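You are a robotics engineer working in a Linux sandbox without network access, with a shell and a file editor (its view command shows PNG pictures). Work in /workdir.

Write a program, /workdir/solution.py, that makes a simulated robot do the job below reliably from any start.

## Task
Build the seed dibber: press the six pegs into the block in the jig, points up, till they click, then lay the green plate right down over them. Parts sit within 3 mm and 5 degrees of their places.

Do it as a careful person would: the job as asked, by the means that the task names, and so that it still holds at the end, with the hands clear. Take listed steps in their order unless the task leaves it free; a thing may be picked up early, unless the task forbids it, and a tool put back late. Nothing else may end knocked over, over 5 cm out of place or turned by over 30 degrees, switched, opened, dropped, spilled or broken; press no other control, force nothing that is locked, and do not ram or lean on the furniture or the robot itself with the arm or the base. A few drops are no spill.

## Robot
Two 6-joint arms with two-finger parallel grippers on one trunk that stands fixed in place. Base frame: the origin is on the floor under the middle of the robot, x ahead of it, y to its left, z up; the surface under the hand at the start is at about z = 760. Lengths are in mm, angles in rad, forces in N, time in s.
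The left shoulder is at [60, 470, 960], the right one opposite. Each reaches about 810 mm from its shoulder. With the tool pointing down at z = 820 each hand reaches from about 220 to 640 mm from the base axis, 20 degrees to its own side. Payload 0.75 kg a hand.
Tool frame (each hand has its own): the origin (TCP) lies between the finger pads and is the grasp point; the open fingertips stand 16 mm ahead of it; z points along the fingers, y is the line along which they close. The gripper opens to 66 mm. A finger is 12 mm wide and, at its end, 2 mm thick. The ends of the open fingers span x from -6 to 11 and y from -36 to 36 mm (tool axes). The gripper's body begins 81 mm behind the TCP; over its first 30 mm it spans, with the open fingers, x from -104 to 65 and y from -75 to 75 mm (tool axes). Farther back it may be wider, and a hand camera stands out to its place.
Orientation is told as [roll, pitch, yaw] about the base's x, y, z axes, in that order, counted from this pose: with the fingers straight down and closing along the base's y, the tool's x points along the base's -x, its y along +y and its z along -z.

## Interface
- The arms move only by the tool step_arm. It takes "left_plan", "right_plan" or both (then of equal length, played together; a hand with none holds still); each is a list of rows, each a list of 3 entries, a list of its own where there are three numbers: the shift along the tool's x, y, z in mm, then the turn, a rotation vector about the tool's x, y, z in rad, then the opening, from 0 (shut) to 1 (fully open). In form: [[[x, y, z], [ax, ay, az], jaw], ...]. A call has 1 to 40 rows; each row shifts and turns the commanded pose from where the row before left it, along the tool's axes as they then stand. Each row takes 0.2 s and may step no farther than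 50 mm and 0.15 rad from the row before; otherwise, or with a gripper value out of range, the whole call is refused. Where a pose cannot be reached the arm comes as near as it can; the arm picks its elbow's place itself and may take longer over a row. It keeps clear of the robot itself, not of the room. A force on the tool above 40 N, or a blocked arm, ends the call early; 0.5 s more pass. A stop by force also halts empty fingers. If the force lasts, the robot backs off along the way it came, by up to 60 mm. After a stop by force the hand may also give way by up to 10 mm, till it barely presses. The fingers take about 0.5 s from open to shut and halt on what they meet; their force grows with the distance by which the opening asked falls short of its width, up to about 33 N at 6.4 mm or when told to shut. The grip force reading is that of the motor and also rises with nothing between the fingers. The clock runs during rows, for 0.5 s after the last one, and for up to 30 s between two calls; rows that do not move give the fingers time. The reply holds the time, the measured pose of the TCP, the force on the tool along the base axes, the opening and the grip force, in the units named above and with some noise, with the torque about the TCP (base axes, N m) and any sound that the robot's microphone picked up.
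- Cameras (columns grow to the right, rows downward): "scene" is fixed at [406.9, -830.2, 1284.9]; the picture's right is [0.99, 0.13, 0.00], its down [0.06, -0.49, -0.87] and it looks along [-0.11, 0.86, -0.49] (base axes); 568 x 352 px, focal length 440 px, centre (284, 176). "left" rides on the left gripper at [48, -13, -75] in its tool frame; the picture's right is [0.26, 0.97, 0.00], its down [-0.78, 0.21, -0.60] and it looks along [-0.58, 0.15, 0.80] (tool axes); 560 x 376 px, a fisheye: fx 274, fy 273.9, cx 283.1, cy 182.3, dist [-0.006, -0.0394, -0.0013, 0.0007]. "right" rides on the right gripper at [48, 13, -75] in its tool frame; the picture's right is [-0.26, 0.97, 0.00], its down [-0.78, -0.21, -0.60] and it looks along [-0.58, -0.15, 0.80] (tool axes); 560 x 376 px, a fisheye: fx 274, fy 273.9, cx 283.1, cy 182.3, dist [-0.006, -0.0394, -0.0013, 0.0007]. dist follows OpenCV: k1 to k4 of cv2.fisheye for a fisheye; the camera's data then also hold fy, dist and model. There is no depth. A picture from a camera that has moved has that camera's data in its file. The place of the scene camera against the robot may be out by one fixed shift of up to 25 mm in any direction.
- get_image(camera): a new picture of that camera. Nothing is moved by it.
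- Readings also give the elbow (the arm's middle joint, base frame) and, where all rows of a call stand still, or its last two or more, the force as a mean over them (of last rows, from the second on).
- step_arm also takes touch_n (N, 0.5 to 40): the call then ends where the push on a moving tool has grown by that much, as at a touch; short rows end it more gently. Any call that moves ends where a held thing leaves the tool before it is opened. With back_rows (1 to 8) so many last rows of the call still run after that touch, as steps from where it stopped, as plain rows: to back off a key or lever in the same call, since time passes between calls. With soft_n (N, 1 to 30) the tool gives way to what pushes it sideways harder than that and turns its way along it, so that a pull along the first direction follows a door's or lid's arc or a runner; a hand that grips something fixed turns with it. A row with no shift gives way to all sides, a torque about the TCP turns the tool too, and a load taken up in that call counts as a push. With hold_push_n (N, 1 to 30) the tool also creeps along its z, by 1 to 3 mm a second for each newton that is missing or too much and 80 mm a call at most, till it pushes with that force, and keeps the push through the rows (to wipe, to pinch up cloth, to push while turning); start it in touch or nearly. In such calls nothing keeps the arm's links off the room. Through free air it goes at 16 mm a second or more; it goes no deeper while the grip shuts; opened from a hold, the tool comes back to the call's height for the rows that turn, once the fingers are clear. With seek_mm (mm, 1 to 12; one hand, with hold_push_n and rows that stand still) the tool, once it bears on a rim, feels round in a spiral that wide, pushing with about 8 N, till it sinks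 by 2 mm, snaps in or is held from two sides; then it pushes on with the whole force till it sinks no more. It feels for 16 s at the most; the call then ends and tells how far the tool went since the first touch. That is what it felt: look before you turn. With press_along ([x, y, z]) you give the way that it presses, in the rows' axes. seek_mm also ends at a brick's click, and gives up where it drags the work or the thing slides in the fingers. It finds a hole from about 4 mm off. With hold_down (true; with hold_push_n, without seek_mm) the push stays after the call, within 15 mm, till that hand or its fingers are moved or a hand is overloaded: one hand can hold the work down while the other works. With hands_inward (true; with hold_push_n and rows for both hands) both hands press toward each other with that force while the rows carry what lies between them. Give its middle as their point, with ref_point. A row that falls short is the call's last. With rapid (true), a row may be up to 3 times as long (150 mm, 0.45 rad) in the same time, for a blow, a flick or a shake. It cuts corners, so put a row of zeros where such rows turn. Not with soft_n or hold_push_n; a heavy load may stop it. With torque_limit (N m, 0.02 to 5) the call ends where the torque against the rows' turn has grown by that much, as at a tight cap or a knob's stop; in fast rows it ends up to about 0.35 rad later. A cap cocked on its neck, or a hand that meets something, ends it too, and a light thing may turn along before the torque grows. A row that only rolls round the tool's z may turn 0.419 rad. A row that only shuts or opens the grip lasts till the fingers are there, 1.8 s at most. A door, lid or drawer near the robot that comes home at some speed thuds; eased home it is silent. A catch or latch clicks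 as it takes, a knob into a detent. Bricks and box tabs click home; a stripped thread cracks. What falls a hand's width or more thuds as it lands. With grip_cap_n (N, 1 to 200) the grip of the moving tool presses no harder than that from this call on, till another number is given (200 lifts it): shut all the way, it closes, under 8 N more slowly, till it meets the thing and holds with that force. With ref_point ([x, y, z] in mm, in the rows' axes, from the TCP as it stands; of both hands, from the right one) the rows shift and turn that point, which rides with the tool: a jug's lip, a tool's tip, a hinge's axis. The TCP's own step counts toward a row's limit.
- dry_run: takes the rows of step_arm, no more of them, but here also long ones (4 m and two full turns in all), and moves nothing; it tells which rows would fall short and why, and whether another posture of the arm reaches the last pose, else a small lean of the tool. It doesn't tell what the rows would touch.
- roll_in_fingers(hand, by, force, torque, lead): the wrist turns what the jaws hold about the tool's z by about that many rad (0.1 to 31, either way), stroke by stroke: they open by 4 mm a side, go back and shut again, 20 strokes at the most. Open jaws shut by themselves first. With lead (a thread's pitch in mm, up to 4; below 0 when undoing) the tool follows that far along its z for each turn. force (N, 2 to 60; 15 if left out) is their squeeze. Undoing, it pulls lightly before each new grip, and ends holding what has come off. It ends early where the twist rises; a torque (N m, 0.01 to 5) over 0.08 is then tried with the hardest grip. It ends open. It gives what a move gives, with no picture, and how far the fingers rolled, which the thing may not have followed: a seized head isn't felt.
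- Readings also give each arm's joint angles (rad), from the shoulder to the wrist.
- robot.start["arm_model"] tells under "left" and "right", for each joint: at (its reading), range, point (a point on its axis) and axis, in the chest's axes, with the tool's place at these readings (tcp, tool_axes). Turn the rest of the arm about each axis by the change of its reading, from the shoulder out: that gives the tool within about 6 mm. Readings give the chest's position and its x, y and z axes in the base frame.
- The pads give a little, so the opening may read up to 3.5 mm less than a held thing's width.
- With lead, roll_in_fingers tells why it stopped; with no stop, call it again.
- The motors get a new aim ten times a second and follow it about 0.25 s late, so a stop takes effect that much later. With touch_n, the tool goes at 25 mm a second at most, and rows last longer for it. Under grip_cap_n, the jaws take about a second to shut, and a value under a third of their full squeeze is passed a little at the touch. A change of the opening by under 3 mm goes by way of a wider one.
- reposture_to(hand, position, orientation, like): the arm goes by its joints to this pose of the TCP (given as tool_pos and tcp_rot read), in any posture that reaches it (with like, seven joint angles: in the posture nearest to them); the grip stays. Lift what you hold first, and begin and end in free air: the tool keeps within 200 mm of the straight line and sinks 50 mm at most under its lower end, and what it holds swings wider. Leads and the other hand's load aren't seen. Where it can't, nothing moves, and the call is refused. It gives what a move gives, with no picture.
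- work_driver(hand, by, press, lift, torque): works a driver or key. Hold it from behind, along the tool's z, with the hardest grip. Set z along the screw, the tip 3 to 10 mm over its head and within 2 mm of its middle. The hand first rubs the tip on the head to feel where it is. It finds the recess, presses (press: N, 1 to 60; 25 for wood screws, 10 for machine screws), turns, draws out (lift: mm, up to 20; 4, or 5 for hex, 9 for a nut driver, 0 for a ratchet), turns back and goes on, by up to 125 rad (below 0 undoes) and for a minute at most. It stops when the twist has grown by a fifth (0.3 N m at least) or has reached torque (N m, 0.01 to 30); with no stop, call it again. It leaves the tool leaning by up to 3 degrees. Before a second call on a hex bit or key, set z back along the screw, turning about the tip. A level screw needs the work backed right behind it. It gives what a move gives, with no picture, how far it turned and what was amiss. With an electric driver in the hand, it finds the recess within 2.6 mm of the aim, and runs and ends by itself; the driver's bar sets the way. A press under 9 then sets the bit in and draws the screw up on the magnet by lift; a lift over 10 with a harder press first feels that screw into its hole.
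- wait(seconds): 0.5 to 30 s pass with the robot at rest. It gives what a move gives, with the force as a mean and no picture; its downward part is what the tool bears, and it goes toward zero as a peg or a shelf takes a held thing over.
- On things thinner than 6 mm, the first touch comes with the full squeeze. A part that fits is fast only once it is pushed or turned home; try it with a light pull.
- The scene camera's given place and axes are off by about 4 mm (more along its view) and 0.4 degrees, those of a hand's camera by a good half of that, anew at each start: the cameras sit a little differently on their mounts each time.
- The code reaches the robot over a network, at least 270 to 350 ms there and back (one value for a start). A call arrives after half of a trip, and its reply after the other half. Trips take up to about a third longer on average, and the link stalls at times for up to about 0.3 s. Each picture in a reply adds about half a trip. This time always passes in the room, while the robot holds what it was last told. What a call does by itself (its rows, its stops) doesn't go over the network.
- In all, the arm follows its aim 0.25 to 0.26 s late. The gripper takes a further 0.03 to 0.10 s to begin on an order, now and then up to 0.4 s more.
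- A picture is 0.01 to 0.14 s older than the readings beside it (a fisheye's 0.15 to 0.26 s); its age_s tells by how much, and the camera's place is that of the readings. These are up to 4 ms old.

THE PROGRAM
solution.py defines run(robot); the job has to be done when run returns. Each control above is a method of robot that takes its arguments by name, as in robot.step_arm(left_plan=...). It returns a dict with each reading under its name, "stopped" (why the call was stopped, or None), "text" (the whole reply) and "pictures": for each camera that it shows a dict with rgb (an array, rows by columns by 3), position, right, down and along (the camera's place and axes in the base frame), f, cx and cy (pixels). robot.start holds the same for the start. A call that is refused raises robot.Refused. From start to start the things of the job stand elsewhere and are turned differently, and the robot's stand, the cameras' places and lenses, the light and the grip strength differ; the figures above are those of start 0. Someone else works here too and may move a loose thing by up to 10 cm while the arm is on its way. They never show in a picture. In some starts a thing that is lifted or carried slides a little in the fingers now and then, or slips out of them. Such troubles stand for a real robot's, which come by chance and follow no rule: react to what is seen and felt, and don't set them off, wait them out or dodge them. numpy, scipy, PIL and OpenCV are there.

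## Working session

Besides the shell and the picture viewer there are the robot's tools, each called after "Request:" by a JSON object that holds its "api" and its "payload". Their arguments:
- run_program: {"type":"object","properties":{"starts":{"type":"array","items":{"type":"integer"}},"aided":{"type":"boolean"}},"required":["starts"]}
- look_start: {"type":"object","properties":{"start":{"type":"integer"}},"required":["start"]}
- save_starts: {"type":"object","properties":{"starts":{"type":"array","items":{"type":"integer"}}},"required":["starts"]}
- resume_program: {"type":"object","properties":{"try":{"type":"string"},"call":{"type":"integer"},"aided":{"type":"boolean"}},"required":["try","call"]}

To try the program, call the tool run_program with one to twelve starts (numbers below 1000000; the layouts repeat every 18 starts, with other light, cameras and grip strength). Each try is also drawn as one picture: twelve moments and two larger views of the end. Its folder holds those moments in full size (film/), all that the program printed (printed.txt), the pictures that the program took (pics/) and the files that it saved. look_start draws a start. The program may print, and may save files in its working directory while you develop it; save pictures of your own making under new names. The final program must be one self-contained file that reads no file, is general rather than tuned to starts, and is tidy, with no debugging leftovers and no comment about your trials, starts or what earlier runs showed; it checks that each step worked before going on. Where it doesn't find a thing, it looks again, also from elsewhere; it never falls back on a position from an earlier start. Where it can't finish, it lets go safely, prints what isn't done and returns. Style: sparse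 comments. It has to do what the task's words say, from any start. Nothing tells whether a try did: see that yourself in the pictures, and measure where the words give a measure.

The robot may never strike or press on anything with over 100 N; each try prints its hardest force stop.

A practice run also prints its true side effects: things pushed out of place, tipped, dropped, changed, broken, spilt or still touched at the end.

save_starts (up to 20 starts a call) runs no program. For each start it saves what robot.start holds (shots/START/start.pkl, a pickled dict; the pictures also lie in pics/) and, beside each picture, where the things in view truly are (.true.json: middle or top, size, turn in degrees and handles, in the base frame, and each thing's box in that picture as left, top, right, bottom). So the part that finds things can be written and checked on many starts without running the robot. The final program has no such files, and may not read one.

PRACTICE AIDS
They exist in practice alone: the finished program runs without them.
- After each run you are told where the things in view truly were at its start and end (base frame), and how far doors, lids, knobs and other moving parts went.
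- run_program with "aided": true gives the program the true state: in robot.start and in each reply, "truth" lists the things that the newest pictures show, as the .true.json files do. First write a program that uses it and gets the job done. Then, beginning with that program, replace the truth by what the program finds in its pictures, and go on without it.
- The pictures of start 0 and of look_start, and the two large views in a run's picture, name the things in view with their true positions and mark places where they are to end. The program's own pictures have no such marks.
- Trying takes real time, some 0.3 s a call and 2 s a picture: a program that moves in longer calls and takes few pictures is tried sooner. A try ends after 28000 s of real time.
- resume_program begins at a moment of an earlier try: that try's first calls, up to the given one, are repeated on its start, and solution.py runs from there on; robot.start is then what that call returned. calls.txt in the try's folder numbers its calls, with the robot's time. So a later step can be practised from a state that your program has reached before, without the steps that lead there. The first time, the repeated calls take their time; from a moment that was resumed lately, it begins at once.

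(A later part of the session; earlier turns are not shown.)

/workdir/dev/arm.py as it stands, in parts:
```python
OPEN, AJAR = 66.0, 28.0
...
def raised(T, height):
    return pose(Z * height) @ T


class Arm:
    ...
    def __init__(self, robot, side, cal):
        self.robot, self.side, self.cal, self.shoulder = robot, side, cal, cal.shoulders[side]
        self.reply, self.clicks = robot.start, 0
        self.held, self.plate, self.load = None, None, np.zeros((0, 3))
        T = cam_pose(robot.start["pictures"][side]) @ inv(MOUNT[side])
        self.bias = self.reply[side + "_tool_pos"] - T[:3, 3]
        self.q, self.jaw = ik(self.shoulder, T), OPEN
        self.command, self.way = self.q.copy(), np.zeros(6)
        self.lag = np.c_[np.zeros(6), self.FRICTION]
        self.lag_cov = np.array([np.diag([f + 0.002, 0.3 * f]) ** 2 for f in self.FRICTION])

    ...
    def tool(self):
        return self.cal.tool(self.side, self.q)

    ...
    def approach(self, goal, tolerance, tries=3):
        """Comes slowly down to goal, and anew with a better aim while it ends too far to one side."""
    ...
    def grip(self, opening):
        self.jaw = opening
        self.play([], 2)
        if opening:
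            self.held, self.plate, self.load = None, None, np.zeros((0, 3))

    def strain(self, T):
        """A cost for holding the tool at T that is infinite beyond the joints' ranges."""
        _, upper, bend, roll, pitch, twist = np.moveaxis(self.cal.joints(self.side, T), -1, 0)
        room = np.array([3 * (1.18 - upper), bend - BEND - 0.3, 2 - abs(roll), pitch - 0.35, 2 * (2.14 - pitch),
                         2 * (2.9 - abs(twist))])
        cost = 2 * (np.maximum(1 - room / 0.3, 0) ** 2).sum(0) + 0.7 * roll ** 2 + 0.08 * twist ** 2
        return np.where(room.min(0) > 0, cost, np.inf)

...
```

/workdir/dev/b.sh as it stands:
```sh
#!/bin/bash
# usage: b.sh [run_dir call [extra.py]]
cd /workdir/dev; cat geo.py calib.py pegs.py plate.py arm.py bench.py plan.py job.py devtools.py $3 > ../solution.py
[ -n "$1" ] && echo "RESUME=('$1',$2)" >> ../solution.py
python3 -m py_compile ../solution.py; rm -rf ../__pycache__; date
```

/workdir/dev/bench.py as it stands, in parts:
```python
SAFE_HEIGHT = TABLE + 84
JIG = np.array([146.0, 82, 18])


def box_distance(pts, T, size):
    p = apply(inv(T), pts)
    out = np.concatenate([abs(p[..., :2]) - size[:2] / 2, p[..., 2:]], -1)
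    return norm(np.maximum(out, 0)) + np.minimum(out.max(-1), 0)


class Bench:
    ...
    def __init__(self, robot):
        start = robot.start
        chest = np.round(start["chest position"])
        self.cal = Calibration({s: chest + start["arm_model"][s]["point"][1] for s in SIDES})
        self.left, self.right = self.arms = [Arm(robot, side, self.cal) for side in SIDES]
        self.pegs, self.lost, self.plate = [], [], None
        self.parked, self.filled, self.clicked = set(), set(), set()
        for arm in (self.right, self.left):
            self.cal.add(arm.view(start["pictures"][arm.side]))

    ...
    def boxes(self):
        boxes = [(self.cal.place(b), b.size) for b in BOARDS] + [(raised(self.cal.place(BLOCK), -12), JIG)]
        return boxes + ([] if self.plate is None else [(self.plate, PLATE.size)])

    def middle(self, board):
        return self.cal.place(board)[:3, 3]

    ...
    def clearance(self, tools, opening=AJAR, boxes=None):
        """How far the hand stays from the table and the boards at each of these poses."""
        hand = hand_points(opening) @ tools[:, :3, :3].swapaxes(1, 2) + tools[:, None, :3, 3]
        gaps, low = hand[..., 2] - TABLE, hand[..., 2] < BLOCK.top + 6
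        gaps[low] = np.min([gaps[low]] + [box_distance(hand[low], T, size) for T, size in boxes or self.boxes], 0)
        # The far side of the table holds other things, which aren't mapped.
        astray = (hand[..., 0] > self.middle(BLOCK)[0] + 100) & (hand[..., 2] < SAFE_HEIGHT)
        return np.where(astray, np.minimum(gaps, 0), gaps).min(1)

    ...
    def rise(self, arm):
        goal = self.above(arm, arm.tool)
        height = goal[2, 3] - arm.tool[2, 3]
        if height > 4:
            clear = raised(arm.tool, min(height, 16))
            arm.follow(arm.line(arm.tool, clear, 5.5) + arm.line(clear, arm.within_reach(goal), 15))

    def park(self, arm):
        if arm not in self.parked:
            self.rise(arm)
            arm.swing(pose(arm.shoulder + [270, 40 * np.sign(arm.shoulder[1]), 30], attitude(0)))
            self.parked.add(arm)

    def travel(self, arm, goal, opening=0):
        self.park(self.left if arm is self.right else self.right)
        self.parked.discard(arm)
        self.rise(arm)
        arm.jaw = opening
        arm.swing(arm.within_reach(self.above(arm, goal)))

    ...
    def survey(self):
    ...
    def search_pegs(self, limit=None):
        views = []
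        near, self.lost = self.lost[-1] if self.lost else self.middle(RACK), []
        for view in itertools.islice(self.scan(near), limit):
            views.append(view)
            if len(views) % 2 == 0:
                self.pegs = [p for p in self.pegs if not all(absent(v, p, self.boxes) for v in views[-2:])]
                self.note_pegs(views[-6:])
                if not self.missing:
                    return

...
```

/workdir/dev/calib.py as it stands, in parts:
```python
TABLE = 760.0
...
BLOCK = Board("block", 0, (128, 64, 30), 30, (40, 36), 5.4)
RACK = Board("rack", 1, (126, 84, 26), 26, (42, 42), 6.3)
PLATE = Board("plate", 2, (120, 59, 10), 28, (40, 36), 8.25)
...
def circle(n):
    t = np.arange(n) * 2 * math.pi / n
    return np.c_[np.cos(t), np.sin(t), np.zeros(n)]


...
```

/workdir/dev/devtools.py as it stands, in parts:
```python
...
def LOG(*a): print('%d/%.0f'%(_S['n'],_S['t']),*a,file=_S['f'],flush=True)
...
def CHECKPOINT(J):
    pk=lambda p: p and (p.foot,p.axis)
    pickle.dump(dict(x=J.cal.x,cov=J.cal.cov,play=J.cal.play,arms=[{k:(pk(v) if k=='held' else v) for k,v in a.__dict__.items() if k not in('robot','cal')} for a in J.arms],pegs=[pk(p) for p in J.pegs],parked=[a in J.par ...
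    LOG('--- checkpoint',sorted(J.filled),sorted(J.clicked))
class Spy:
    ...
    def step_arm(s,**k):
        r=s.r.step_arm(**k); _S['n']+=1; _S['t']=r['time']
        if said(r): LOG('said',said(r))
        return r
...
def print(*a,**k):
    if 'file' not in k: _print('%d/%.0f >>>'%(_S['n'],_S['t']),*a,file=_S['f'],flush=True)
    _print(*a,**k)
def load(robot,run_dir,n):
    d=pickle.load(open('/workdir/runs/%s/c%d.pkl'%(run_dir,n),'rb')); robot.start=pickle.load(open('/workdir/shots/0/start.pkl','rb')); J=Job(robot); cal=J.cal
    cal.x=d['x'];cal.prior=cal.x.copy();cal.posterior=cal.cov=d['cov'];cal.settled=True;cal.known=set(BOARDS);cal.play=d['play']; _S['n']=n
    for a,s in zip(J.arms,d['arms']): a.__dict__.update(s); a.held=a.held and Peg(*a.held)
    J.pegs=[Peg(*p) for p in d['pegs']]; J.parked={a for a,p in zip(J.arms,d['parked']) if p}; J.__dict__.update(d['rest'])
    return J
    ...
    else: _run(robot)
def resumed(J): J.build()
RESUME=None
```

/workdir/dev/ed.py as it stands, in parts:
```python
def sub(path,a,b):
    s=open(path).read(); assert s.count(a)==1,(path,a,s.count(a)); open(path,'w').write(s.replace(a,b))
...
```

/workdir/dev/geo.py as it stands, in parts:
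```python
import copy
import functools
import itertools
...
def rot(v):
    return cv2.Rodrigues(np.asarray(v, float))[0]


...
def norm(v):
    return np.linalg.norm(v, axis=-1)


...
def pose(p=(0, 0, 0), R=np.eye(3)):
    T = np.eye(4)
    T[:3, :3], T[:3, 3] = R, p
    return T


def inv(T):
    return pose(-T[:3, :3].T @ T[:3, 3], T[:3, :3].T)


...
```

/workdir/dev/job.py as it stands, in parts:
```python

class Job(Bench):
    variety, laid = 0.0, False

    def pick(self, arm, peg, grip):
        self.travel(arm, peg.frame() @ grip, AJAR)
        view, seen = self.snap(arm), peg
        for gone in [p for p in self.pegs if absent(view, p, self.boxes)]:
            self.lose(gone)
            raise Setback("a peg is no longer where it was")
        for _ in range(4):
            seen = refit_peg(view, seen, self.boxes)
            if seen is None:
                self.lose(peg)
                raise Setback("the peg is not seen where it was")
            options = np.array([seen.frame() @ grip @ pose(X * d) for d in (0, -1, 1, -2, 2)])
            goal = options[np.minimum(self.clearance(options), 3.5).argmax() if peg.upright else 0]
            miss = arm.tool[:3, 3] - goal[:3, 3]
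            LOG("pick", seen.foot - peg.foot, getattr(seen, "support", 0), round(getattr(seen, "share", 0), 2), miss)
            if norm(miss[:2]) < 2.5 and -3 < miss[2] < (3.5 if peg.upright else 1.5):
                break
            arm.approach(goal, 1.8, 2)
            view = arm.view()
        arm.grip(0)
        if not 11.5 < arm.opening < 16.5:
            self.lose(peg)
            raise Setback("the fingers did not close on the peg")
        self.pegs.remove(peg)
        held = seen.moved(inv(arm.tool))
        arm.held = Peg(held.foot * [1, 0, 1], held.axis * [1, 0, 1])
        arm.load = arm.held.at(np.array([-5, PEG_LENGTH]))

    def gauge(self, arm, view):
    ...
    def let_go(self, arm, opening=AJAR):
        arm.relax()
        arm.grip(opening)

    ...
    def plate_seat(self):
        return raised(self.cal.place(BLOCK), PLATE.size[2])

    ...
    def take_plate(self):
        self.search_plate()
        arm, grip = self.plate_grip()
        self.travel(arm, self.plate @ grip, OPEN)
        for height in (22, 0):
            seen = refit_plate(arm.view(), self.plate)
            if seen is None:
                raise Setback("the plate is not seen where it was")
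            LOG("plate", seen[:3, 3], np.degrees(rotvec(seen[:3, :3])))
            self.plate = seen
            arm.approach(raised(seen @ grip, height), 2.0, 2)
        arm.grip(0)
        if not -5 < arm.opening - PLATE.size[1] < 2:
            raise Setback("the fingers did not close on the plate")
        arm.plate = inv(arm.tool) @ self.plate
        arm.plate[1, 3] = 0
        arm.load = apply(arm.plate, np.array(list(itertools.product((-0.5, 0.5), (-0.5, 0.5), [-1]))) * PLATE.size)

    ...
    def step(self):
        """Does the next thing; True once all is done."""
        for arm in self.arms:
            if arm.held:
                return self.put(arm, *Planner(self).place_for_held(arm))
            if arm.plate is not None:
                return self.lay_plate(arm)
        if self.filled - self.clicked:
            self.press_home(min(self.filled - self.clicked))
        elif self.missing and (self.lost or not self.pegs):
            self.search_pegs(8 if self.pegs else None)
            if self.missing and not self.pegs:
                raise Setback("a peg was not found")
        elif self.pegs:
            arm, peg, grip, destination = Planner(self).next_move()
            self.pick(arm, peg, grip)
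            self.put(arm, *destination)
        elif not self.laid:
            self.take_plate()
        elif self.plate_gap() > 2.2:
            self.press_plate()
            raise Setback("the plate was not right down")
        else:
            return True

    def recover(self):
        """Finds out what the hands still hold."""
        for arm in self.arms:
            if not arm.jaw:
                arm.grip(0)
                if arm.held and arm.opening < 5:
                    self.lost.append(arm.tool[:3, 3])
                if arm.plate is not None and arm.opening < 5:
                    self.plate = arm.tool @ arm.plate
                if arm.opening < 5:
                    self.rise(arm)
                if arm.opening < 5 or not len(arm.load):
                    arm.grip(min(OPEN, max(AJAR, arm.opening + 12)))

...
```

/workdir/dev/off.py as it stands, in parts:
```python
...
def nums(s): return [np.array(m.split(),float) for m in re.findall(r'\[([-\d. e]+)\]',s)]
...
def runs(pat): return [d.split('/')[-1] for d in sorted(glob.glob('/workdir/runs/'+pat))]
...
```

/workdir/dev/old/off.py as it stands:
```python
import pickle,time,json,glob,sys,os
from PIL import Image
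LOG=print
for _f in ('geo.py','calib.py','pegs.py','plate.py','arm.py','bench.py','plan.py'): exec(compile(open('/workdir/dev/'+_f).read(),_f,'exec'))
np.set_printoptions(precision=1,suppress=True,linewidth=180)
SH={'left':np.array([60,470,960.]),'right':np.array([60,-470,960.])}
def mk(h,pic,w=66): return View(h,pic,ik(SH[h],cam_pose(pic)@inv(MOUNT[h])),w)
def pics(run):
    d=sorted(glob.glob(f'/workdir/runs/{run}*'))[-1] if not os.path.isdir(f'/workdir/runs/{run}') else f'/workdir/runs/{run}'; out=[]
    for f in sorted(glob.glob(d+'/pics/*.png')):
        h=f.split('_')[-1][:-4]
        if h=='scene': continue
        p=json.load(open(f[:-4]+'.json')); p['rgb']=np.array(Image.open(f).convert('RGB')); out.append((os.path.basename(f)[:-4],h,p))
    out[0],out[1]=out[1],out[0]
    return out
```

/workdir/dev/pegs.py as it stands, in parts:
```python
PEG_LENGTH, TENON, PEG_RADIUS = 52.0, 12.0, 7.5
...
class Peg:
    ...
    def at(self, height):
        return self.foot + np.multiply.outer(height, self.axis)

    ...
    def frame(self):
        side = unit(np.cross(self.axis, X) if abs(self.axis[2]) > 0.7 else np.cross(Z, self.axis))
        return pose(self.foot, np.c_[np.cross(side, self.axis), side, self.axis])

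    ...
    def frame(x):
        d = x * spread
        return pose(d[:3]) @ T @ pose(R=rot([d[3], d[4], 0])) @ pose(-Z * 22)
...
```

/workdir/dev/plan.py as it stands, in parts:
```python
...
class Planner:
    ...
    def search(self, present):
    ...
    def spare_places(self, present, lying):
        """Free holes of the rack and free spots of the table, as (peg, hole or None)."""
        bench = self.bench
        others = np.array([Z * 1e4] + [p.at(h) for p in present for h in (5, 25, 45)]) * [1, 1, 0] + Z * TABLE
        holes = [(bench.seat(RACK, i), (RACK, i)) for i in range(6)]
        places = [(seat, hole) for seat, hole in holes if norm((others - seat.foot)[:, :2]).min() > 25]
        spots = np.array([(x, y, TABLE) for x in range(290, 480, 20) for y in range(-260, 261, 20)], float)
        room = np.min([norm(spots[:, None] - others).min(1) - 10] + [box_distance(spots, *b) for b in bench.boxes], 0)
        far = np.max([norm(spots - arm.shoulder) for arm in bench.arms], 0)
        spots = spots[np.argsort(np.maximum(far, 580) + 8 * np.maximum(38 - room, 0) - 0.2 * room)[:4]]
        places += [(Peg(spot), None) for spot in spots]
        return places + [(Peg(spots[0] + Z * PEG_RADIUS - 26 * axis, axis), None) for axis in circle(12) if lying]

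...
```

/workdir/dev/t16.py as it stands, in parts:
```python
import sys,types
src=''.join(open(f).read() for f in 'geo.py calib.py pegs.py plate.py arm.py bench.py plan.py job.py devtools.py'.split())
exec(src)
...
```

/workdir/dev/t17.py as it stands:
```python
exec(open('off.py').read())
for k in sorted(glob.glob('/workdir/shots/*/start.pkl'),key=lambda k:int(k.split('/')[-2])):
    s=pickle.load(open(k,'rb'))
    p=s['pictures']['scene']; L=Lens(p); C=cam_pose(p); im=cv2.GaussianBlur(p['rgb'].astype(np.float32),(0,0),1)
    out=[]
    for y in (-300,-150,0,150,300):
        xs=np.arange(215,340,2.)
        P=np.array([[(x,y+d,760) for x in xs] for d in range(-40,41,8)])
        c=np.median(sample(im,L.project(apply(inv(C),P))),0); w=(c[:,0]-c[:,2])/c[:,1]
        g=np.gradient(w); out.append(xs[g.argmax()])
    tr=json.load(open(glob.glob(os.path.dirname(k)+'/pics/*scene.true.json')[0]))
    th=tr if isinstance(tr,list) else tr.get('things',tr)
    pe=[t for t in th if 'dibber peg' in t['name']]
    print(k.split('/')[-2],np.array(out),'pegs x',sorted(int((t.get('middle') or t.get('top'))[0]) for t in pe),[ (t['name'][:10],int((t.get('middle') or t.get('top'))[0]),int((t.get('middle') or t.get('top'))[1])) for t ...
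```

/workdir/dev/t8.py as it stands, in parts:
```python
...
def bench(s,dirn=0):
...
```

```bash
cd /workdir && for s in 15 17 13; do echo == $s; grep -n "measure" runs/018_start$s/log.txt | cut -d: -f1 | while read n; do sed -n "$((n-14)),$((n+7))p" runs/018_start$s/log.txt | cut -c1-190; echo ..; done; done | head -120
```

```text
== 15
48/113 pick [1.6 1.5 0. ] 56 0.98 [ 1.5 -2.3 62.7]
49/117 approach [-1.2  0.5 -0.9] [-1.1  0.4 -0.6]
50/117 pick [1.2 2.5 0. ] 34 0.47 [-0.8 -0.8 -0.8]
55/126    held [ 6.5 -0.  32.8] -> [ 0.6 -0.1 -3. ] [ 0.1 -0.3 -0. ] 38 38
56/130 approach [-0.1  0.3 -0.7] [ 0.   0.1 -0.3]
57/132 entered [-0.4  1.1 -4.3] [0.2, -0.5, 5.9]
57/132 entered [-0.4  1.1 -4.3] [0.2, -0.5, 5.9]
58/134 press 6 [-0.1 -0.1  0.6] [ 1.9 -3.4  4.6 -6.9 -4.9  5.9] [ 1.   0.9 -1.8 -2.9  2.5  2.2] [-0.99, -1.11, 10.24] 1 13.8
59/136 press 12 [-1.5 -0.8 -3. ] [ 2.1  4.4  3.  -4.4 -0.2  4.7] [ 0.1  2.  -4.3  0.6  5.7 -0.8] [0.68, 0.6, 12.21] 1 13.8
60/138 press 16 [-2.1 -1.  -5.4] [ 1.6  2.7  3.3 -1.   3.7  3.6] [-1.   2.6 -4.9  2.6  2.2 -2.9] [1.29, 1.07, 18.11] 1 13.8
61/140 press 17 [-2.1 -0.9 -5.5] [ 0.8 -1.3  1.7  2.3  8.9  0.3] [-1.8  3.4 -6.   3.  -2.5 -4.5] [-1.83, -1.22, 21.51] 1 13.8
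63/141    held [ 7.2 -0.1 29.8] -> [-4.4  0.1 -2.8] [ 6.1 -0.  -0.7] 13 22
63/141 entered [ 0.7  1.6 -9.6] [-1.1, -2.0, 5.4]
65/145 --- checkpoint [1, 2] [2]
68/149 measure 1 [0.2 0.1 2.9] [-3.  -1.8 57.2] 53 0.9814814814814815
69/152 approach [-0.2 -0.2 -1.2] [-0.3  0.2 -0.5]
71/155 press 8 [-0.3 -0.5 -2.1] [ 1.7 -0.1  1.9 -5.6 -0.3  1.7] [-0.8  1.6 -3.   2.6  2.7 -2.6] [-3.88, -2.95, 9.97] 1 13.1
72/157 said ['heard: snap']
72/157 press 14 [-1.4 -0.8 -4.9] [ 1.4  3.5  4.2 -2.5 -1.4 -0. ] [-1.6  2.  -3.7  5.4  2.3 -3.4] [1.34, 1.58, 13.5] 2 13.1
74/160 --- checkpoint [1, 2] [1, 2]
74/160 plan 10.1 right [303.3 139.  760. ] 0 -> [ 479.9 -144.6  778. ] ('block', 0) lean 25.0 direct 2.1 1.0 1.2
77/166 pick [-0.2  0.5  0. ] 64 1.0 [ 2.  -1.6 63.8]
..
115/247 approach [ 0.7 -1.3  1.4] [ 0.1 -0.3  0.3]
116/247 pick [-0.  0.  0.] 78 0.98 [ 0.9 -0.9  1.6]
121/258    held [14.7  0.  32.2] -> [-0.1  0.3  0.4] [ 0.  -0.3 -0. ] 53 53
122/262 approach [1.7 1.3 1. ] [1.7 1.3 0.5]
123/264 approach [-0.9  0.8 -0.9] [-0.2  0.8 -0.5]
124/267 approach [-0.1  0.3 -0.1] [-0.1  0.5 -0.3]
125/270 entered [ 0.2 -0.2 -4.2] [-4.4, 4.2, 5.8]
125/270 entered [ 0.2 -0.2 -4.2] [-4.4, 4.2, 5.8]
126/271 press 6 [0.4 0.  0.9] [ 0.7  0.9 -5.4 -1.5  5.5 -0.3] [-0.2  0.1 -0.3  1.1  0.3 -2.4] [-2.91, 3.51, 9.53] 0 13.7
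127/273 press 12 [-2.3  2.5 -6. ] [ 0.9  1.3 13.  -6.2 -0.5  1.7] [-0.6 -1.   2.1  1.8 -1.5 -2.1] [4.22, -6.01, 12.69] 0 13.7
128/275 press 16 [-2.7  2.6 -8.5] [-1.5 -3.6 10.4  2.1  9.5 -4.6] [-1.   2.8 -2.9  5.4 -7.1 -3.8] [-4.65, 6.05, 19.51] 0 13.7
130/276    held [14.6  0.3 32.6] -> [-4.4  0.3 -5.3] [ 0.   0.1 -0. ] 13 17
130/276 entered [ -1.3   2.3 -10.3] [-0.4, -0.4, 3.7]
132/280 --- checkpoint [0, 1, 2, 3, 4] [0, 1, 2, 3]
136/292 measure 4 [0.1 0.4 1.7] [-3.2  3.  57.1] 38 0.7307692307692307
137/295 approach [ 1.2 -1.3 -3.1] [ 1.2 -1.3 -1.2]
138/297 approach [ 2.2 -0.9  2.1] [ 2.5 -1.8  0.8]
139/300 approach [ 1.3 -0.2 -0.2] [ 2.3 -1.3  0.1]
141/303 said ['heard: snap']
141/303 press 8 [ 0.5 -1.4 -3.3] [  2.5   4.4  -0.2 -15.    0.3  -1.1] [-1.8 -1.8  3.6  8.8 -2.1  1.3] [4.99, 4.93, 12.26] 5 11.3
143/306 --- checkpoint [0, 1, 2, 3, 4] [0, 1, 2, 3, 4]
143/306 plan 2.4 left [460.  194.9 760. ] 0 -> [444.7 -64.7 778. ] ('block', 5) lean 25.0 direct 2.4 1.4 1.0
..
== 17
48/104 pick [ 0.6 -0.8  0. ] 46 0.92 [-0.7  0.1  2.6]
53/113    held [11.8 -0.  35.1] -> [ 0.1 -0.3 -1.4] [ 0.  0. -0.] 46 49
54/117 approach [ 1.3  0.5 -0.3] [ 0.9 -0.  -0.1]
55/119 approach [ 0.6 -1.1 -0.2] [ 0.9 -1.1 -0.3]
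56/122 approach [-0.7 -0.5 -0.6] [-0.2 -0.8 -0.6]
57/124 entered [ 0.5 -0.  -5.2] [0.0, 1.4, 4.2]
57/124 entered [ 0.5 -0.  -5.2] [0.0, 1.4, 4.2]
58/126 press 6 [-0.8 -0.2  1.1] [ 1.8 -6.4  8.4 -0.7 -8.5 -2.3] [-0.9  2.  -4.2  0.2  6.4 -0.7] [1.86, 1.7, 10.38] 1 13.6
59/128 press 12 [-1.6 -2.7 -1.3] [-1.4 -0.9  3.9 -8.   7.5  1. ] [-1.8  4.1 -8.7 -0.1 11.8  1.2] [1.26, 1.0, 13.24] 1 13.6
60/130 press 16 [-1.8 -4.  -5.9] [ -2.6   6.8   1.7 -12.5  10.1   4.1] [ -1.1   5.8 -10.3   4.7   6.6  -0.3] [2.72, 0.52, 15.47] 1 13.6
61/132 press 17 [-1.5 -3.8 -8.7] [ -6.7   4.4  -0.1   1.4  16.5 -10.8] [  0.2   7.2 -10.1  13.7  -3.9  -5.8] [-1.09, -3.83, 22.32] 1 13.6
63/133    held [11.9 -0.3 33.7] -> [-4.6 -0.4 -5.4] [ 0.  -0.1 -0. ] 18 20
63/133 entered [ -0.7  -2.1 -10.4] [-1.1, -1.1, 4.8]
65/136 --- checkpoint [0, 2] [2]
68/141 measure 0 [0.2 0.3 1.7] [ 0.  -3.3 57.2] 44 0.8461538461538461
69/144 approach [1.2 1.3 3.4] [0.4 0.6 1.4]
70/146 approach [ 0.1 -0.4 -0.4] [ 0.3 -0.2  0.2]
72/149 press 8 [-0.  -0.6 -0.8] [-1.2 -2.1  4.3  0.9 -3.7  0.5] [ 0.7  1.  -1.9 -0.4  1.6 -0.2] [-0.47, -1.12, 9.01] 1 12.7
73/151 said ['heard: snap']
73/151 press 14 [-0.9 -1.1 -4.5] [-0.2  4.7  4.9 -0.7 -4.2  3.3] [ 1.3  2.2 -4.  -0.9  3.3 -0.4] [1.72, 0.65, 12.36] 2 12.7
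75/154 --- checkpoint [0, 2] [0, 2]
75/154 plan 5.5 right [276.2  89.5 760. ] 0 -> [ 393.8 -141.6  778. ] ('block', 1) lean 10.0 direct 0.3 0.2 0.2
..
81/166 pick [ 0.4 -0.   0. ] 65 0.9 [-0.  -1.7 -3.4]
82/169 approach [-1.  -1.2 -0.7] [-0.8 -0.8 -0.5]
83/169 pick [ 0.6 -0.1  0. ] 64 0.88 [-1.2 -1.3 -0.8]
88/178    held [ 5.3 -0.  33.1] -> [-0.8 -0.4  0.9] [ 0.   0.1 -0. ] 31 29
89/181 approach [ 0.3 -0.3 -1.3] [ 0.3 -0.3 -0.6]
90/184 entered [ 0.4 -0.1 -5.1] [1.2, 0.4, 4.9]
90/184 entered [ 0.4 -0.1 -5.1] [1.2, 0.4, 4.9]
91/186 press 6 [-0.1 -0.3 -0.1] [ 0.2 -1.8  4.1 -1.5 -5.3  7.5] [-0.3  1.1 -2.2  0.7  3.1  1.1] [0.25, -0.18, 9.92] 2 13.9
92/187 press 12 [-1.2 -1.1 -1.9] [-1.2  1.9  2.9  4.2  1.1 -6.1] [-0.4  2.1 -4.3  1.5  5.6 -2.7] [1.11, 0.43, 12.87] 2 13.9
93/189 press 16 [-1.9 -1.7 -4.6] [-0.8  5.2  0.2  3.4  8.6 -3.2] [ 0.2  2.9 -5.2 -0.6  2.8  0.4] [2.84, 1.62, 16.04] 2 13.9
94/191 press 17 [-2.1 -2.1 -8.2] [-2.2  7.2 -0.3  6.9 10.1 -8.1] [ 0.7  3.  -4.6 -2.3 -5.   1.9] [0.02, -0.47, 18.74] 2 13.9
96/192    held [ 4.6 -0.4 34. ] -> [-5.9  0.1 -7. ] [10.8  0.  -0.8] 14 26
96/192 entered [ 1.   1.1 -8.9] [0.3, -0.1, 6.0]
98/195 --- checkpoint [0, 1, 2] [0, 2]
101/199 measure 1 [ 0.6  0.1 -0.2] [-2.7 -3.1 57.2] 44 0.9565217391304348
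102/202 approach [0.5 0.3 1.5] [0.3 0.1 0.7]
104/206 press 8 [0.5 0.3 1. ] [-1.8 -1.  -2.1  4.1  1.5  1.6] [ 0.9 -0.3  0.6 -2.1  0.5 -0.8] [-1.01, -1.17, 11.17] 2 11.8
105/207 said ['heard: snap']
105/207 press 14 [-0.3  0.  -1.8] [-0.5  5.2 -2.6  2.6  2.4  0.7] [ 1.8 -0.7  1.2 -4.1  1.1 -1.6] [1.18, 1.12, 14.58] 3 11.8
107/210 --- checkpoint [0, 1, 2] [0, 1, 2]
107/210 plan 5.5 left [394.2 158.3 760. ] 0 -> [430.9 -63.3 778. ] ('block', 4) lean 20.0 direct 1.9 0.9 1.0
111/219 pick [-1.  -1.8 -0. ] 58 0.97 [-0.3  0.8 68.4]
..
102/202 approach [0.5 0.3 1.5] [0.3 0.1 0.7]
104/206 press 8 [0.5 0.3 1. ] [-1.8 -1.  -2.1  4.1  1.5  1.6] [ 0.9 -0.3  0.6 -2.1  0.5 -0.8] [-1.01, -1.17, 11.17] 2 11.8
105/207 said ['heard: snap']
105/207 press 14 [-0.3  0.  -1.8] [-0.5  5.2 -2.6  2.6  2.4  0.7] [ 1.8 -0.7  1.2 -4.1  1.1 -1.6] [1.18, 1.12, 14.58] 3 11.8
107/210 --- checkpoint [0, 1, 2] [0, 1, 2]
107/210 plan 5.5 left [394.2 158.3 760. ] 0 -> [430.9 -63.3 778. ] ('block', 4) lean 20.0 direct 1.9 0.9 1.0
111/219 pick [-1.  -1.8 -0. ] 58 0.97 [-0.3  0.8 68.4]
112/223 approach [ 0.8 -0.7 -1. ] [ 0.4 -0.1 -0.3]
113/223 pick [-1.4 -1.8 -0. ] 66 0.87 [ 1.6 -0.6 -1.4]
118/233    held [11.3  0.  31. ] -> [0.1 0.  0.1] [ 0.  0. -0.] 47 47
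119/236 approach [ 0.2 -1.3  1.2] [-0.1 -0.8  0.6]
120/238 approach [-1.3  0.7 -1.3] [-1.1 -0.  -0.6]
121/241 approach [-0.6  0.4 -2.4] [-1.   0.2 -1.9]
122/243 entered [ 1.1 -1.6  0.1] [-2.0, 2.0, 6.3]
123/257 said ['the left tool went since the first touch: [-3.7, 1.4, -9.4]', 'stopped in row 5 (left hand): it sank and bears again, or is held from two sides; the commanded pose is now the 
123/257 seek ['the left tool went since the first touch: [-3.7, 1.4, -9.4]', 'stopped in row 5 (left hand): it sank and bears again, or is held from two sides; the commanded pose is now the 
123/257 entered [-2.6 -0.2 -9. ] [4.4, -5.3, 6.3]
124/258 press 6 [-0.9  0.8 -0.5] [-2.  -3.2  5.2  6.   1.8 -1.7] [ 0.   2.8 -6.   0.1  5.5  0.5] [-4.53, 6.21, 4.17] 0 13.5
125/260 press 12 [-1.1  0.9 -1.5] [-2.   0.2  1.4  5.7  5.4  0.2] [ 1.   4.3 -8.6 -2.9  4.6  1.3] [1.36, -1.83, 9.44] 0 13.5
126/262 press 16 [-1.   1.1 -3. ] [-1.4  4.9 -7.1  4.6 13.3 -0.9] [ 2.   4.9 -8.9 -5.8  0.9  1.3] [2.93, -3.28, 14.47] 0 13.5
127/264 said ['heard: snap']
127/264 press 17 [-1.2  1.3 -6. ] [-1.3  5.3 -2.8  3.6  8.7  2. ] [ 2.7  3.5 -4.7 -8.1 -7.4  1.8] [4.51, -6.93, 14.72] 1 13.5
..
104/206 press 8 [0.5 0.3 1. ] [-1.8 -1.  -2.1  4.1  1.5  1.6] [ 0.9 -0.3  0.6 -2.1  0.5 -0.8] [-1.01, -1.17, 11.17] 2 11.8
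105/207 said ['heard: snap']
105/207 press 14 [-0.3  0.  -1.8] [-0.5  5.2 -2.6  2.6  2.4  0.7] [ 1.8 -0.7  1.2 -4.1  1.1 -1.6] [1.18, 1.12, 14.58] 3 11.8
```

```bash
cd /workdir/dev && export OMP_NUM_THREADS=1 && head -c 600 /workdir/shots/0/pics/*scene.true.json; echo; sed -i "s/(t.get('middle') or t.get('top'))/PP(t)/g; 1a PP=lambda t:[v for k,v in t.items() if k.startswith(('middle','top'))][0]" t17.py && python3 t17.py
```

```text
{"time_s": 0.0, "things": [{"name": "depth plate", "centre": [488.0, -303.0, 783.0], "size": [120.0, 59.0, 10.0], "yaw": -94.0, "tilt": 0, "foot_top_z": [778.0, 788.0], "box": [363, 253, 405, 316]}, {"name": "dibber peg", "centre": [339.0, 142.0, 786.0], "size": [15.0, 15.0, 52.0], "yaw": 18.0, "tilt": 0, "foot_top_z": [760.0, 812.0], "box": [308, 139, 314, 159]}, {"name": "dibber peg", "centre": [469.0, 208.0, 800.0], "size": [15.0, 15.0, 52.0], "yaw": -87.0, "tilt": 0, "foot_top_z": [774.0, 826.0], "box": [361, 126, 367, 142]}, {"name": "dibber peg", "centre": [511.0, 210.0, 800.0], "size": Traceback (most recent call last):
  File "/workdir/dev/t17.py", line 15, in <module>
    print(k.split('/')[-2],np.array(out),'pegs x',sorted(int(PP(t)[0]) for t in pe),[ (t['name'][:10],int(PP(t)[0]),int(PP(t)[1])) for t in th if PP(t)[0]<580 and t not in pe])
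                                                  ~~~~~~^^^^^^^^^^^^^^^^^^^^^^^^^^^
  File "/workdir/dev/t17.py", line 15, in <genexpr>
    print(k.split('/')[-2],np.array(out),'pegs x',sorted(int(PP(t)[0]) for t in pe),[ (t['name'][:10],int(PP(t)[0]),int(PP(t)[1])) for t in th if PP(t)[0]<580 and t not in pe])
                                                             ~~^^^
  File "/workdir/dev/t17.py", line 2, in <lambda>
    PP=lambda t:[v for k,v in t.items() if k.startswith(('middle','top'))][0]
                ~~~~~~~~~~~~~~~~~~~~~~~~~~~~~~~~~~~~~~~~~~~~~~~~~~~~~~~~~~^^^
IndexError: list index out of range
```

```bash
cd /workdir/dev && export OMP_NUM_THREADS=1 && sed -i "2s/.*/PP=lambda t:t['centre']/" t17.py && python3 t17.py
```

```text
0 [283. 283. 283. 293. 333.] pegs x [299, 339, 382, 469, 494, 511] [('depth plat', 488, -303), ('peg rack', 470, 187), ('dibber blo', 465, -50), ('plate rest', 488, -303)]
1 [325. 307. 331. 275. 299.] pegs x [269, 313, 327, 365, 388, 472] [('depth plat', 378, -259), ('peg rack', 354, 60), ('dibber blo', 415, -100), ('plate rest', 378, -259), ('rubber sta', 550, -150), ('ink pad', 555, -57), ('ink pad li', 555, 17), ('mount boar', 565, 140)]
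2 [223. 329. 215. 235. 299.] pegs x [300, 310, 351, 398, 424, 487] [('depth plat', 353, -383), ('dibber blo', 415, -150), ('peg rack', 347, 13), ('rubber sta', 550, -200), ('plate rest', 353, -383), ('ink pad', 555, -107), ('ink pad li', 555, -33)]
3 [263. 287. 285. 233. 251.] pegs x [318, 326, 357, 360, 476, 479] [('depth plat', 410, -303), ('peg rack', 358, 66), ('plate rest', 410, -303), ('dibber blo', 415, -100), ('mount boar', 565, 140), ('ink pad li', 555, 17), ('rubber sta', 550, -150), ('ink pad', 555, -57)]
4 [339. 247. 241. 247. 317.] pegs x [326, 349, 437, 437, 476, 508] [('depth plat', 403, -412), ('peg rack', 430, -10), ('dibber blo', 465, -200), ('plate rest', 403, -412)]
5 [311. 303. 295. 263. 215.] pegs x [302, 349, 380, 390, 420, 501] [('depth plat', 379, -358), ('peg rack', 380, 40), ('dibber blo', 415, -150), ('plate rest', 379, -358), ('mount boar', 565, 90), ('ink pad li', 555, -33), ('rubber sta', 550, -200), ('ink pad', 555, -107)]
6 [285. 317. 313. 217. 279.] pegs x [298, 300, 342, 365, 456, 493] [('depth plat', 296, -320), ('dibber blo', 415, -150), ('plate rest', 296, -320), ('rubber sta', 550, -200), ('peg rack', 341, 76), ('ink pad', 555, -107), ('ink pad li', 555, -33)]
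7 [263. 263. 263. 215. 215.] pegs x [278, 331, 380, 402, 422, 474] [('depth plat', 403, -350), ('peg rack', 380, 90), ('dibber blo', 415, -100), ('ink pad li', 555, 17), ('mount boar', 565, 140), ('ink pad', 555, -57), ('plate rest', 403, -350), ('rubber sta', 550, -150)]
8 [317. 335. 215. 331. 307.] pegs x [259, 291, 405, 413, 441, 453] [('depth plat', 381, -350), ('peg rack', 407, 131), ('dibber blo', 415, -100), ('plate rest', 381, -350), ('rubber sta', 550, -150), ('ink pad li', 555, 17), ('ink pad', 555, -57), ('mount boar', 565, 140)]
9 [301. 321. 215. 325. 215.] pegs x [295, 324, 358, 365, 438, 455] [('depth plat', 451, -284), ('dibber blo', 415, -50), ('plate rest', 451, -284), ('rubber sta', 550, -100), ('peg rack', 380, 140), ('ink pad', 555, -7)]
10 [241. 241. 309. 241. 215.] pegs x [291, 333, 365, 369, 460, 471] [('depth plat', 306, -295), ('dibber blo', 415, -100), ('peg rack', 380, 90), ('plate rest', 306, -295), ('rubber sta', 550, -150), ('ink pad', 555, -57), ('ink pad li', 555, 17)]
11 [299. 337. 337. 215. 217.] pegs x [243, 331, 358, 376, 414, 418] [('depth plat', 313, -223), ('peg rack', 380, 99), ('dibber blo', 415, -100), ('ink pad li', 555, 17), ('mount boar', 565, 140), ('ink pad', 555, -57), ('plate rest', 313, -223), ('rubber sta', 550, -150)]
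12 [291. 329. 291. 327. 277.] pegs x [279, 306, 360, 397, 439, 446] [('depth plat', 480, -272), ('peg rack', 396, 114), ('dibber blo', 415, -100), ('plate rest', 480, -272), ('rubber sta', 550, -150), ('mount boar', 565, 140), ('ink pad', 555, -57), ('ink pad li', 555, 17)]
13 [331. 251. 333. 323. 339.] pegs x [304, 355, 405, 430, 460, 506] [('depth plat', 351, -366), ('plate rest', 351, -366), ('peg rack', 430, -10), ('dibber blo', 465, -200)]
14 [323. 335. 301. 265. 231.] pegs x [294, 326, 334, 355, 385, 451] [('depth plat', 299, -279), ('peg rack', 363, 21), ('rubber sta', 550, -200), ('dibber blo', 415, -150), ('plate rest', 299, -279), ('ink pad li', 555, -33), ('mount boar', 565, 90), ('ink pad', 555, -107)]
15 [333. 255. 257. 257. 261.] pegs x [296, 305, 348, 425, 461, 507] [('depth plat', 459, -306), ('plate rest', 459, -306), ('dibber blo', 465, -100), ('peg rack', 467, 54)]
16 [335. 281. 217. 333. 273.] pegs x [252, 286, 393, 398, 418, 440] [('depth plat', 377, -321), ('peg rack', 399, 66), ('dibber blo', 415, -100), ('plate rest', 377, -321), ('rubber sta', 550, -150), ('ink pad li', 555, 17), ('mount boar', 565, 140), ('ink pad', 555, -57)]
17 [303. 339. 219. 283. 215.] pegs x [278, 334, 395, 406, 434, 448] [('depth plat', 296, -283), ('plate rest', 296, -283), ('dibber blo', 415, -100), ('peg rack', 403, 63), ('rubber sta', 550, -150), ('ink pad', 555, -57), ('ink pad li', 555, 17)]/workdir/dev/t17.py:10: RuntimeWarning: invalid value encountered in divide
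  c=np.median(sample(im,L.project(apply(inv(C),P))),0); w=(c[:,0]-c[:,2])/c[:,1]
```

```bash
cd /workdir/dev && export OMP_NUM_THREADS=1 && cat > t18.py <<'E'
exec(open('off.py').read())
for r in runs(sys.argv[1]):
    n=int(r.split('start')[1]); 
    th=json.load(open(glob.glob(f'/workdir/shots/{n%18}/pics/*scene.true.json')[0]))['things']
    pl=[t for t in th if t['name']=='depth plate'][0]
    if not os.path.exists(f'/workdir/runs/{r}/log.txt'): continue
    L=open(f'/workdir/runs/{r}/log.txt').read().split('\n')
    P=[nums(l)[0] for l in L if re.search(r'\d plate \[',l)]
    pe=np.array([t['centre'] for t in th if t['name']=='dibber peg'])
    F=[nums(l) for l in L if ' found ' in l]
    print(r,[ (p-pl['centre']).round().tolist() for p in P], [round(norm((pe-(f[0]+2.6*f[1]))).min()) for f in F])
E
python3 t18.py '01[4-8]*'
```

```text
015_start1 [] [2, 0, 2, 1, 1, 1]
015_start11 [] [5, 6, 5, 8, 7, 6]
015_start4 [[-2.0, 0.0, 5.0], [-3.0, 0.0, 5.0]] [1, 1, 1, 1, 1, 1]
016_start11 [[3.0, -1.0, 5.0], [3.0, -1.0, 5.0]] []
017_start0 [[2.0, -1.0, 5.0], [1.0, -2.0, 4.0]] [3, 3, 3, 2, 3, 3]
017_start14 [[3.0, 3.0, 5.0], [4.0, 3.0, 5.0]] [3, 3, 4, 4, 3, 2, 2, 2, 2, 2, 2, 5]
017_start2 [[-1.0, 3.0, 5.0], [-2.0, 2.0, 5.0], [-5.0, 4.0, 4.0], [-5.0, 4.0, 4.0]] [3, 3, 3, 3, 3, 3]
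017_start3 [[-0.0, -2.0, 5.0], [-0.0, -2.0, 5.0]] [3, 3, 2, 3, 2, 2]
017_start5 [[6.0, -1.0, 5.0], [6.0, -1.0, 5.0]] [6, 6, 6, 7, 6, 7, 6]
017_start6 [[-6.0, -3.0, 4.0], [-6.0, -3.0, 4.0]] [6, 4, 4, 3, 2, 2]
018_start12 [[-7.0, 4.0, 7.0], [-7.0, 3.0, 6.0]] [8, 8, 8, 8, 9, 9]
018_start13 [[2.0, 1.0, 5.0], [1.0, 1.0, 5.0]] [2, 1, 2, 2, 2, 1]
018_start15 [[-4.0, -5.0, 4.0], [-5.0, -5.0, 4.0]] [5, 4, 4, 4, 4, 4]
018_start16 [[3.0, -0.0, 5.0], [3.0, -0.0, 5.0]] [1, 1, 0, 1, 1, 1]
018_start17 [[-4.0, -2.0, 5.0], [-4.0, -2.0, 4.0]] [2, 3, 2, 3, 2, 1]
018_start19 [[-2.0, -2.0, 6.0], [-2.0, -3.0, 6.0]] [1, 2, 3, 2, 2, 1]
018_start7 [[5.0, 2.0, 6.0], [5.0, 2.0, 6.0]] [5, 5, 5, 5, 5, 5]
018_start8 [[-3.0, -1.0, 5.0], [-4.0, -2.0, 5.0]] [4, 3, 3, 3, 2, 4]
```

```bash
cd /workdir/dev && mkdir -p old2 && cp *.py old2/ && cat ed.py && cat > e1.py <<'E'
exec(open('ed.py').read())
sub('bench.py','''JIG = np.array([146.0, 82, 18])
''','''JIG, REST = np.array([146.0, 82, 18]), np.array([100.0, 44, 18])
STAND_FRONT, STAND_TOP = 200.0, 856.0
''')
sub('bench.py','self.pegs, self.lost, self.plate = [], [], None','self.pegs, self.lost, self.plate, self.rest = [], [], None, None')
sub('bench.py','''        return boxes + ([] if self.plate is None else [(self.plate, PLATE.size)])''',
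'''        return boxes + [(T, size) for T, size in ((self.rest, REST), (self.plate, PLATE.size)) if T is not None]''')
sub('bench.py','''        # The far side''','''        gaps = np.minimum(gaps, np.maximum(hand[..., 0] - STAND_FRONT, hand[..., 2] - STAND_TOP))
        # The far side''')
sub('plan.py','''        spots = np.array([(x, y, TABLE) for x in range(290, 480, 20) for y in range(-260, 261, 20)], float)
''','''        spots = np.array([(bench.middle(BLOCK)[0] + x, y, TABLE) for x in range(-125, 40, 20) for y in range(-260, 261, 20)])
''')
sub('arm.py','''        self.held, self.plate, self.load = None, None, np.zeros((0, 3))
        T =''','''        self.held, self.plate, self.load, self.source = None, None, np.zeros((0, 3)), None
        T =''')
sub('job.py','''        arm.load = arm.held.at(np.array([-5, PEG_LENGTH]))
''','''        arm.load, arm.source = arm.held.at(np.array([-5, PEG_LENGTH])), arm.tool
''')
sub('job.py','''        arm.plate = inv(arm.tool) @ self.plate
        arm.plate[1, 3] = 0
''','''        if self.rest is None and abs(self.plate[2, 3] - PLATE.top) < 5:
            self.rest = raised(self.plate, -PLATE.size[2])
        arm.plate, arm.source = inv(arm.tool) @ self.plate, arm.tool
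        arm.plate[1, 3] = 0
''')
s=open('job.py').read()
s=s[:s.index('    def recover(self):')]+'''    def recover(self, arm):
        """Finds out what the hand still holds, and opens it if that is nothing."""
        if arm.jaw:
            return
        arm.grip(0)
        if arm.opening < 5:
            if arm.held:
                self.lost += [arm.tool[:3, 3], arm.source[:3, 3]]
            if arm.plate is not None:
                self.laid = norm(arm.tool[:2, 3] - self.plate_seat[:2, 3]) < 50
            self.rise(arm)
        if arm.opening < 5 or not len(arm.load):
            arm.grip(min(OPEN, max(AJAR, arm.opening + 12)))

    def build(self):
        for setbacks in range(MAX_SETBACKS):
            self.variety = min(0.5 * setbacks, 3)
            with reported():
                for arm in self.arms:
                    self.recover(arm)
                if not self.cal.settled:
                    self.survey()
                CHECKPOINT(self)
                while not self.done:
                    self.step()
                    CHECKPOINT(self)
                return

    def withdraw(self, arm):
        """Puts back what the hand still holds, and takes it out of the way."""
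        with reported():
            self.recover(arm)
            if len(arm.load):
                self.travel(arm, arm.source)
                arm.approach(raised(arm.source, 1), 2)
        with reported():
            if len(arm.load):
                self.let_go(arm, AJAR if arm.held else OPEN)
            self.park(arm)

    def undone(self):
        counts = ((6 - len(self.filled), "not in the block"), (len(self.filled - self.clicked), "not clicked home"))
        notes = ["%d peg(s) %s" % count for count in counts if count[0]]
        return notes + ["the plate is not confirmed to be right down" if self.laid else "the plate is not laid"]


def run(robot):
    job = Job(robot)
    job.build()
    for arm in sorted(job.arms, key=lambda a: a in job.parked):
        job.withdraw(arm)
    print("The dibber is built." if job.done else "Not done: " + "; ".join(job.undone()))
'''
s=s.replace('''

class Job(Bench):
    variety, laid = 0.0, False
''','''

MAX_SETBACKS = 14


@contextlib.contextmanager
def reported():
    """Prints what went wrong in a step, so that the job can go on or end in order."""
    try:
        yield
    except Exception as trouble:
        print("Setback:", trouble if isinstance(trouble, Setback) else repr(trouble))
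        LOG(__import__("traceback").format_exc() if not isinstance(trouble, Setback) else "")


class Job(Bench):
    variety, laid, done = 0.0, False, False
''')
s=s.replace('''        """Does the next thing; True once all is done."""
''','''        """Does the next thing that the state of the job calls for."""
''').replace('''        else:
            return True

    def recover''','''        else:
            self.done = True

    def recover''')
open('job.py','w').write(s)
sub('geo.py','import copy\n','import contextlib\nimport copy\n')
sub('devtools.py','def resumed(J): J.build()','''def resumed(J):
    J.__dict__.setdefault('rest',None); prepare(J); J.build()
    for arm in sorted(J.arms, key=lambda a: a in J.parked): J.withdraw(arm)
    print("done" if J.done else "Not done: " + "; ".join(J.undone()))
def prepare(J): pass
def tamper(k): pass''')
sub('devtools.py',"        r=s.r.step_arm(**k);","        tamper(k); r=s.r.step_arm(**k);")
E
python3 e1.py; grep -n "self.plate\b" job.py bench.py
```

```text
def sub(path,a,b):
    s=open(path).read(); assert s.count(a)==1,(path,a,s.count(a)); open(path,'w').write(s.replace(a,b))
def between(path,a,b,new):
    s=open(path).read(); i=s.index(a); j=s.index(b,i) if b else len(s); open(path,'w').write(s[:i]+new+s[j:])
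job.py:152:        tools = self.plate @ grips
job.py:166:        self.travel(arm, self.plate @ grip, OPEN)
job.py:168:            seen = refit_plate(arm.view(), self.plate)
job.py:172:            self.plate = seen
job.py:177:        if self.rest is None and abs(self.plate[2, 3] - PLATE.top) < 5:
job.py:178:            self.rest = raised(self.plate, -PLATE.size[2])
job.py:179:        arm.plate, arm.source = inv(arm.tool) @ self.plate, arm.tool
job.py:206:        self.plate, self.laid = self.plate_seat, True
bench.py:22:        self.pegs, self.lost, self.plate, self.rest = [], [], None, None
bench.py:30:        return boxes + [(T, size) for T, size in ((self.rest, REST), (self.plate, PLATE.size)) if T is not None]
bench.py:105:        self.plate = plates[-1] if plates else None
bench.py:150:        near = self.middle(BLOCK) - 200 * Y if self.plate is None else self.plate[:3, 3]
bench.py:154:                self.plate = T
```

```bash
cd /workdir/dev && cat > e2.py <<'E'
exec(open('ed.py').read())
sub('bench.py','near, self.lost = self.lost[-1] if self.lost else self.middle(RACK), []','near, self.lost = np.mean(self.lost or [self.middle(RACK)], 0), []')
E
python3 e2.py; cat > stress.py <<'E'
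_T=dict(u=None,picks=0,plates=0,rng=None,armed=False)
def _rng(J):
    if _T['rng'] is None:
        _T['rng']=r=np.random.default_rng(int(abs(J.left.robot.start['left_tool_pos'][0])*1000)); _T['drop']=r.integers(1,7); _T['shift']=r.integers(1,6)
    return _T['rng']
def tamper(k):
    if _T['u'] is not None:
        rows=k.get('left_plan') or k.get('right_plan'); i=int(_T['u']*len(rows)); _T['u']=None
        for r in rows[i:i+3]: r[2]=_T['w']
        n=len(rows)-i
        rows+= [[[0,0,0],[0,0,0],_T['w']] for _ in range(max(0,3-n))]+[[[0,0,0],[0,0,0],0] for _ in range(3)]
        LOG('>>> TEST drop at row',i,'of',i+n)
_swing=Arm.swing
def swing(s,goal):
    if _T['armed'] and len(s.load):
        _T['armed']=False; _T['u']=_T['rng'].random()*.9; _T['w']=.33 if s.held else 1.
    _swing(s,goal)
Arm.swing=swing
_pick=Job.pick
def pick(J,arm,peg,grip):
    r=_rng(J); _T['picks']+=1
    if _T['picks']==_T['shift'] and peg.foot[2]<770:
        for _ in range(50):
            d=circle(36)[r.integers(36)]*r.uniform(8,100)
            if min(box_distance(peg.foot+d,*b) for b in J.boxes)>25 and all(norm(p.foot-peg.foot-d)>30 for p in J.pegs if p is not peg) and np.isfinite(arm.strain(pose(d)@peg.frame()@grip)) and peg.foot[0]+d[0]>290:
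                peg.foot=peg.foot+d; LOG('>>> TEST shift',d); break
    _pick(J,arm,peg,grip)
    if _T['picks']>=_T['drop']: _T['armed']=True; _T['drop']=99
Job.pick=pick
_pg=Job.plate_grip
def plate_grip(J):
    r=_rng(J); _T['plates']+=1
    if _T['plates']==1:
        d=circle(36)[r.integers(18,36)]*r.uniform(8,100); J.plate=pose(d)@J.plate@pose(R=rot(Z*r.normal()*.2)); LOG('>>> TEST plate shift',d); _T['armed']=True
    return _pg(J)
Job.plate_grip=plate_grip
E
./b.sh "" "" stress.py
```

```text
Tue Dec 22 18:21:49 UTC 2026
```

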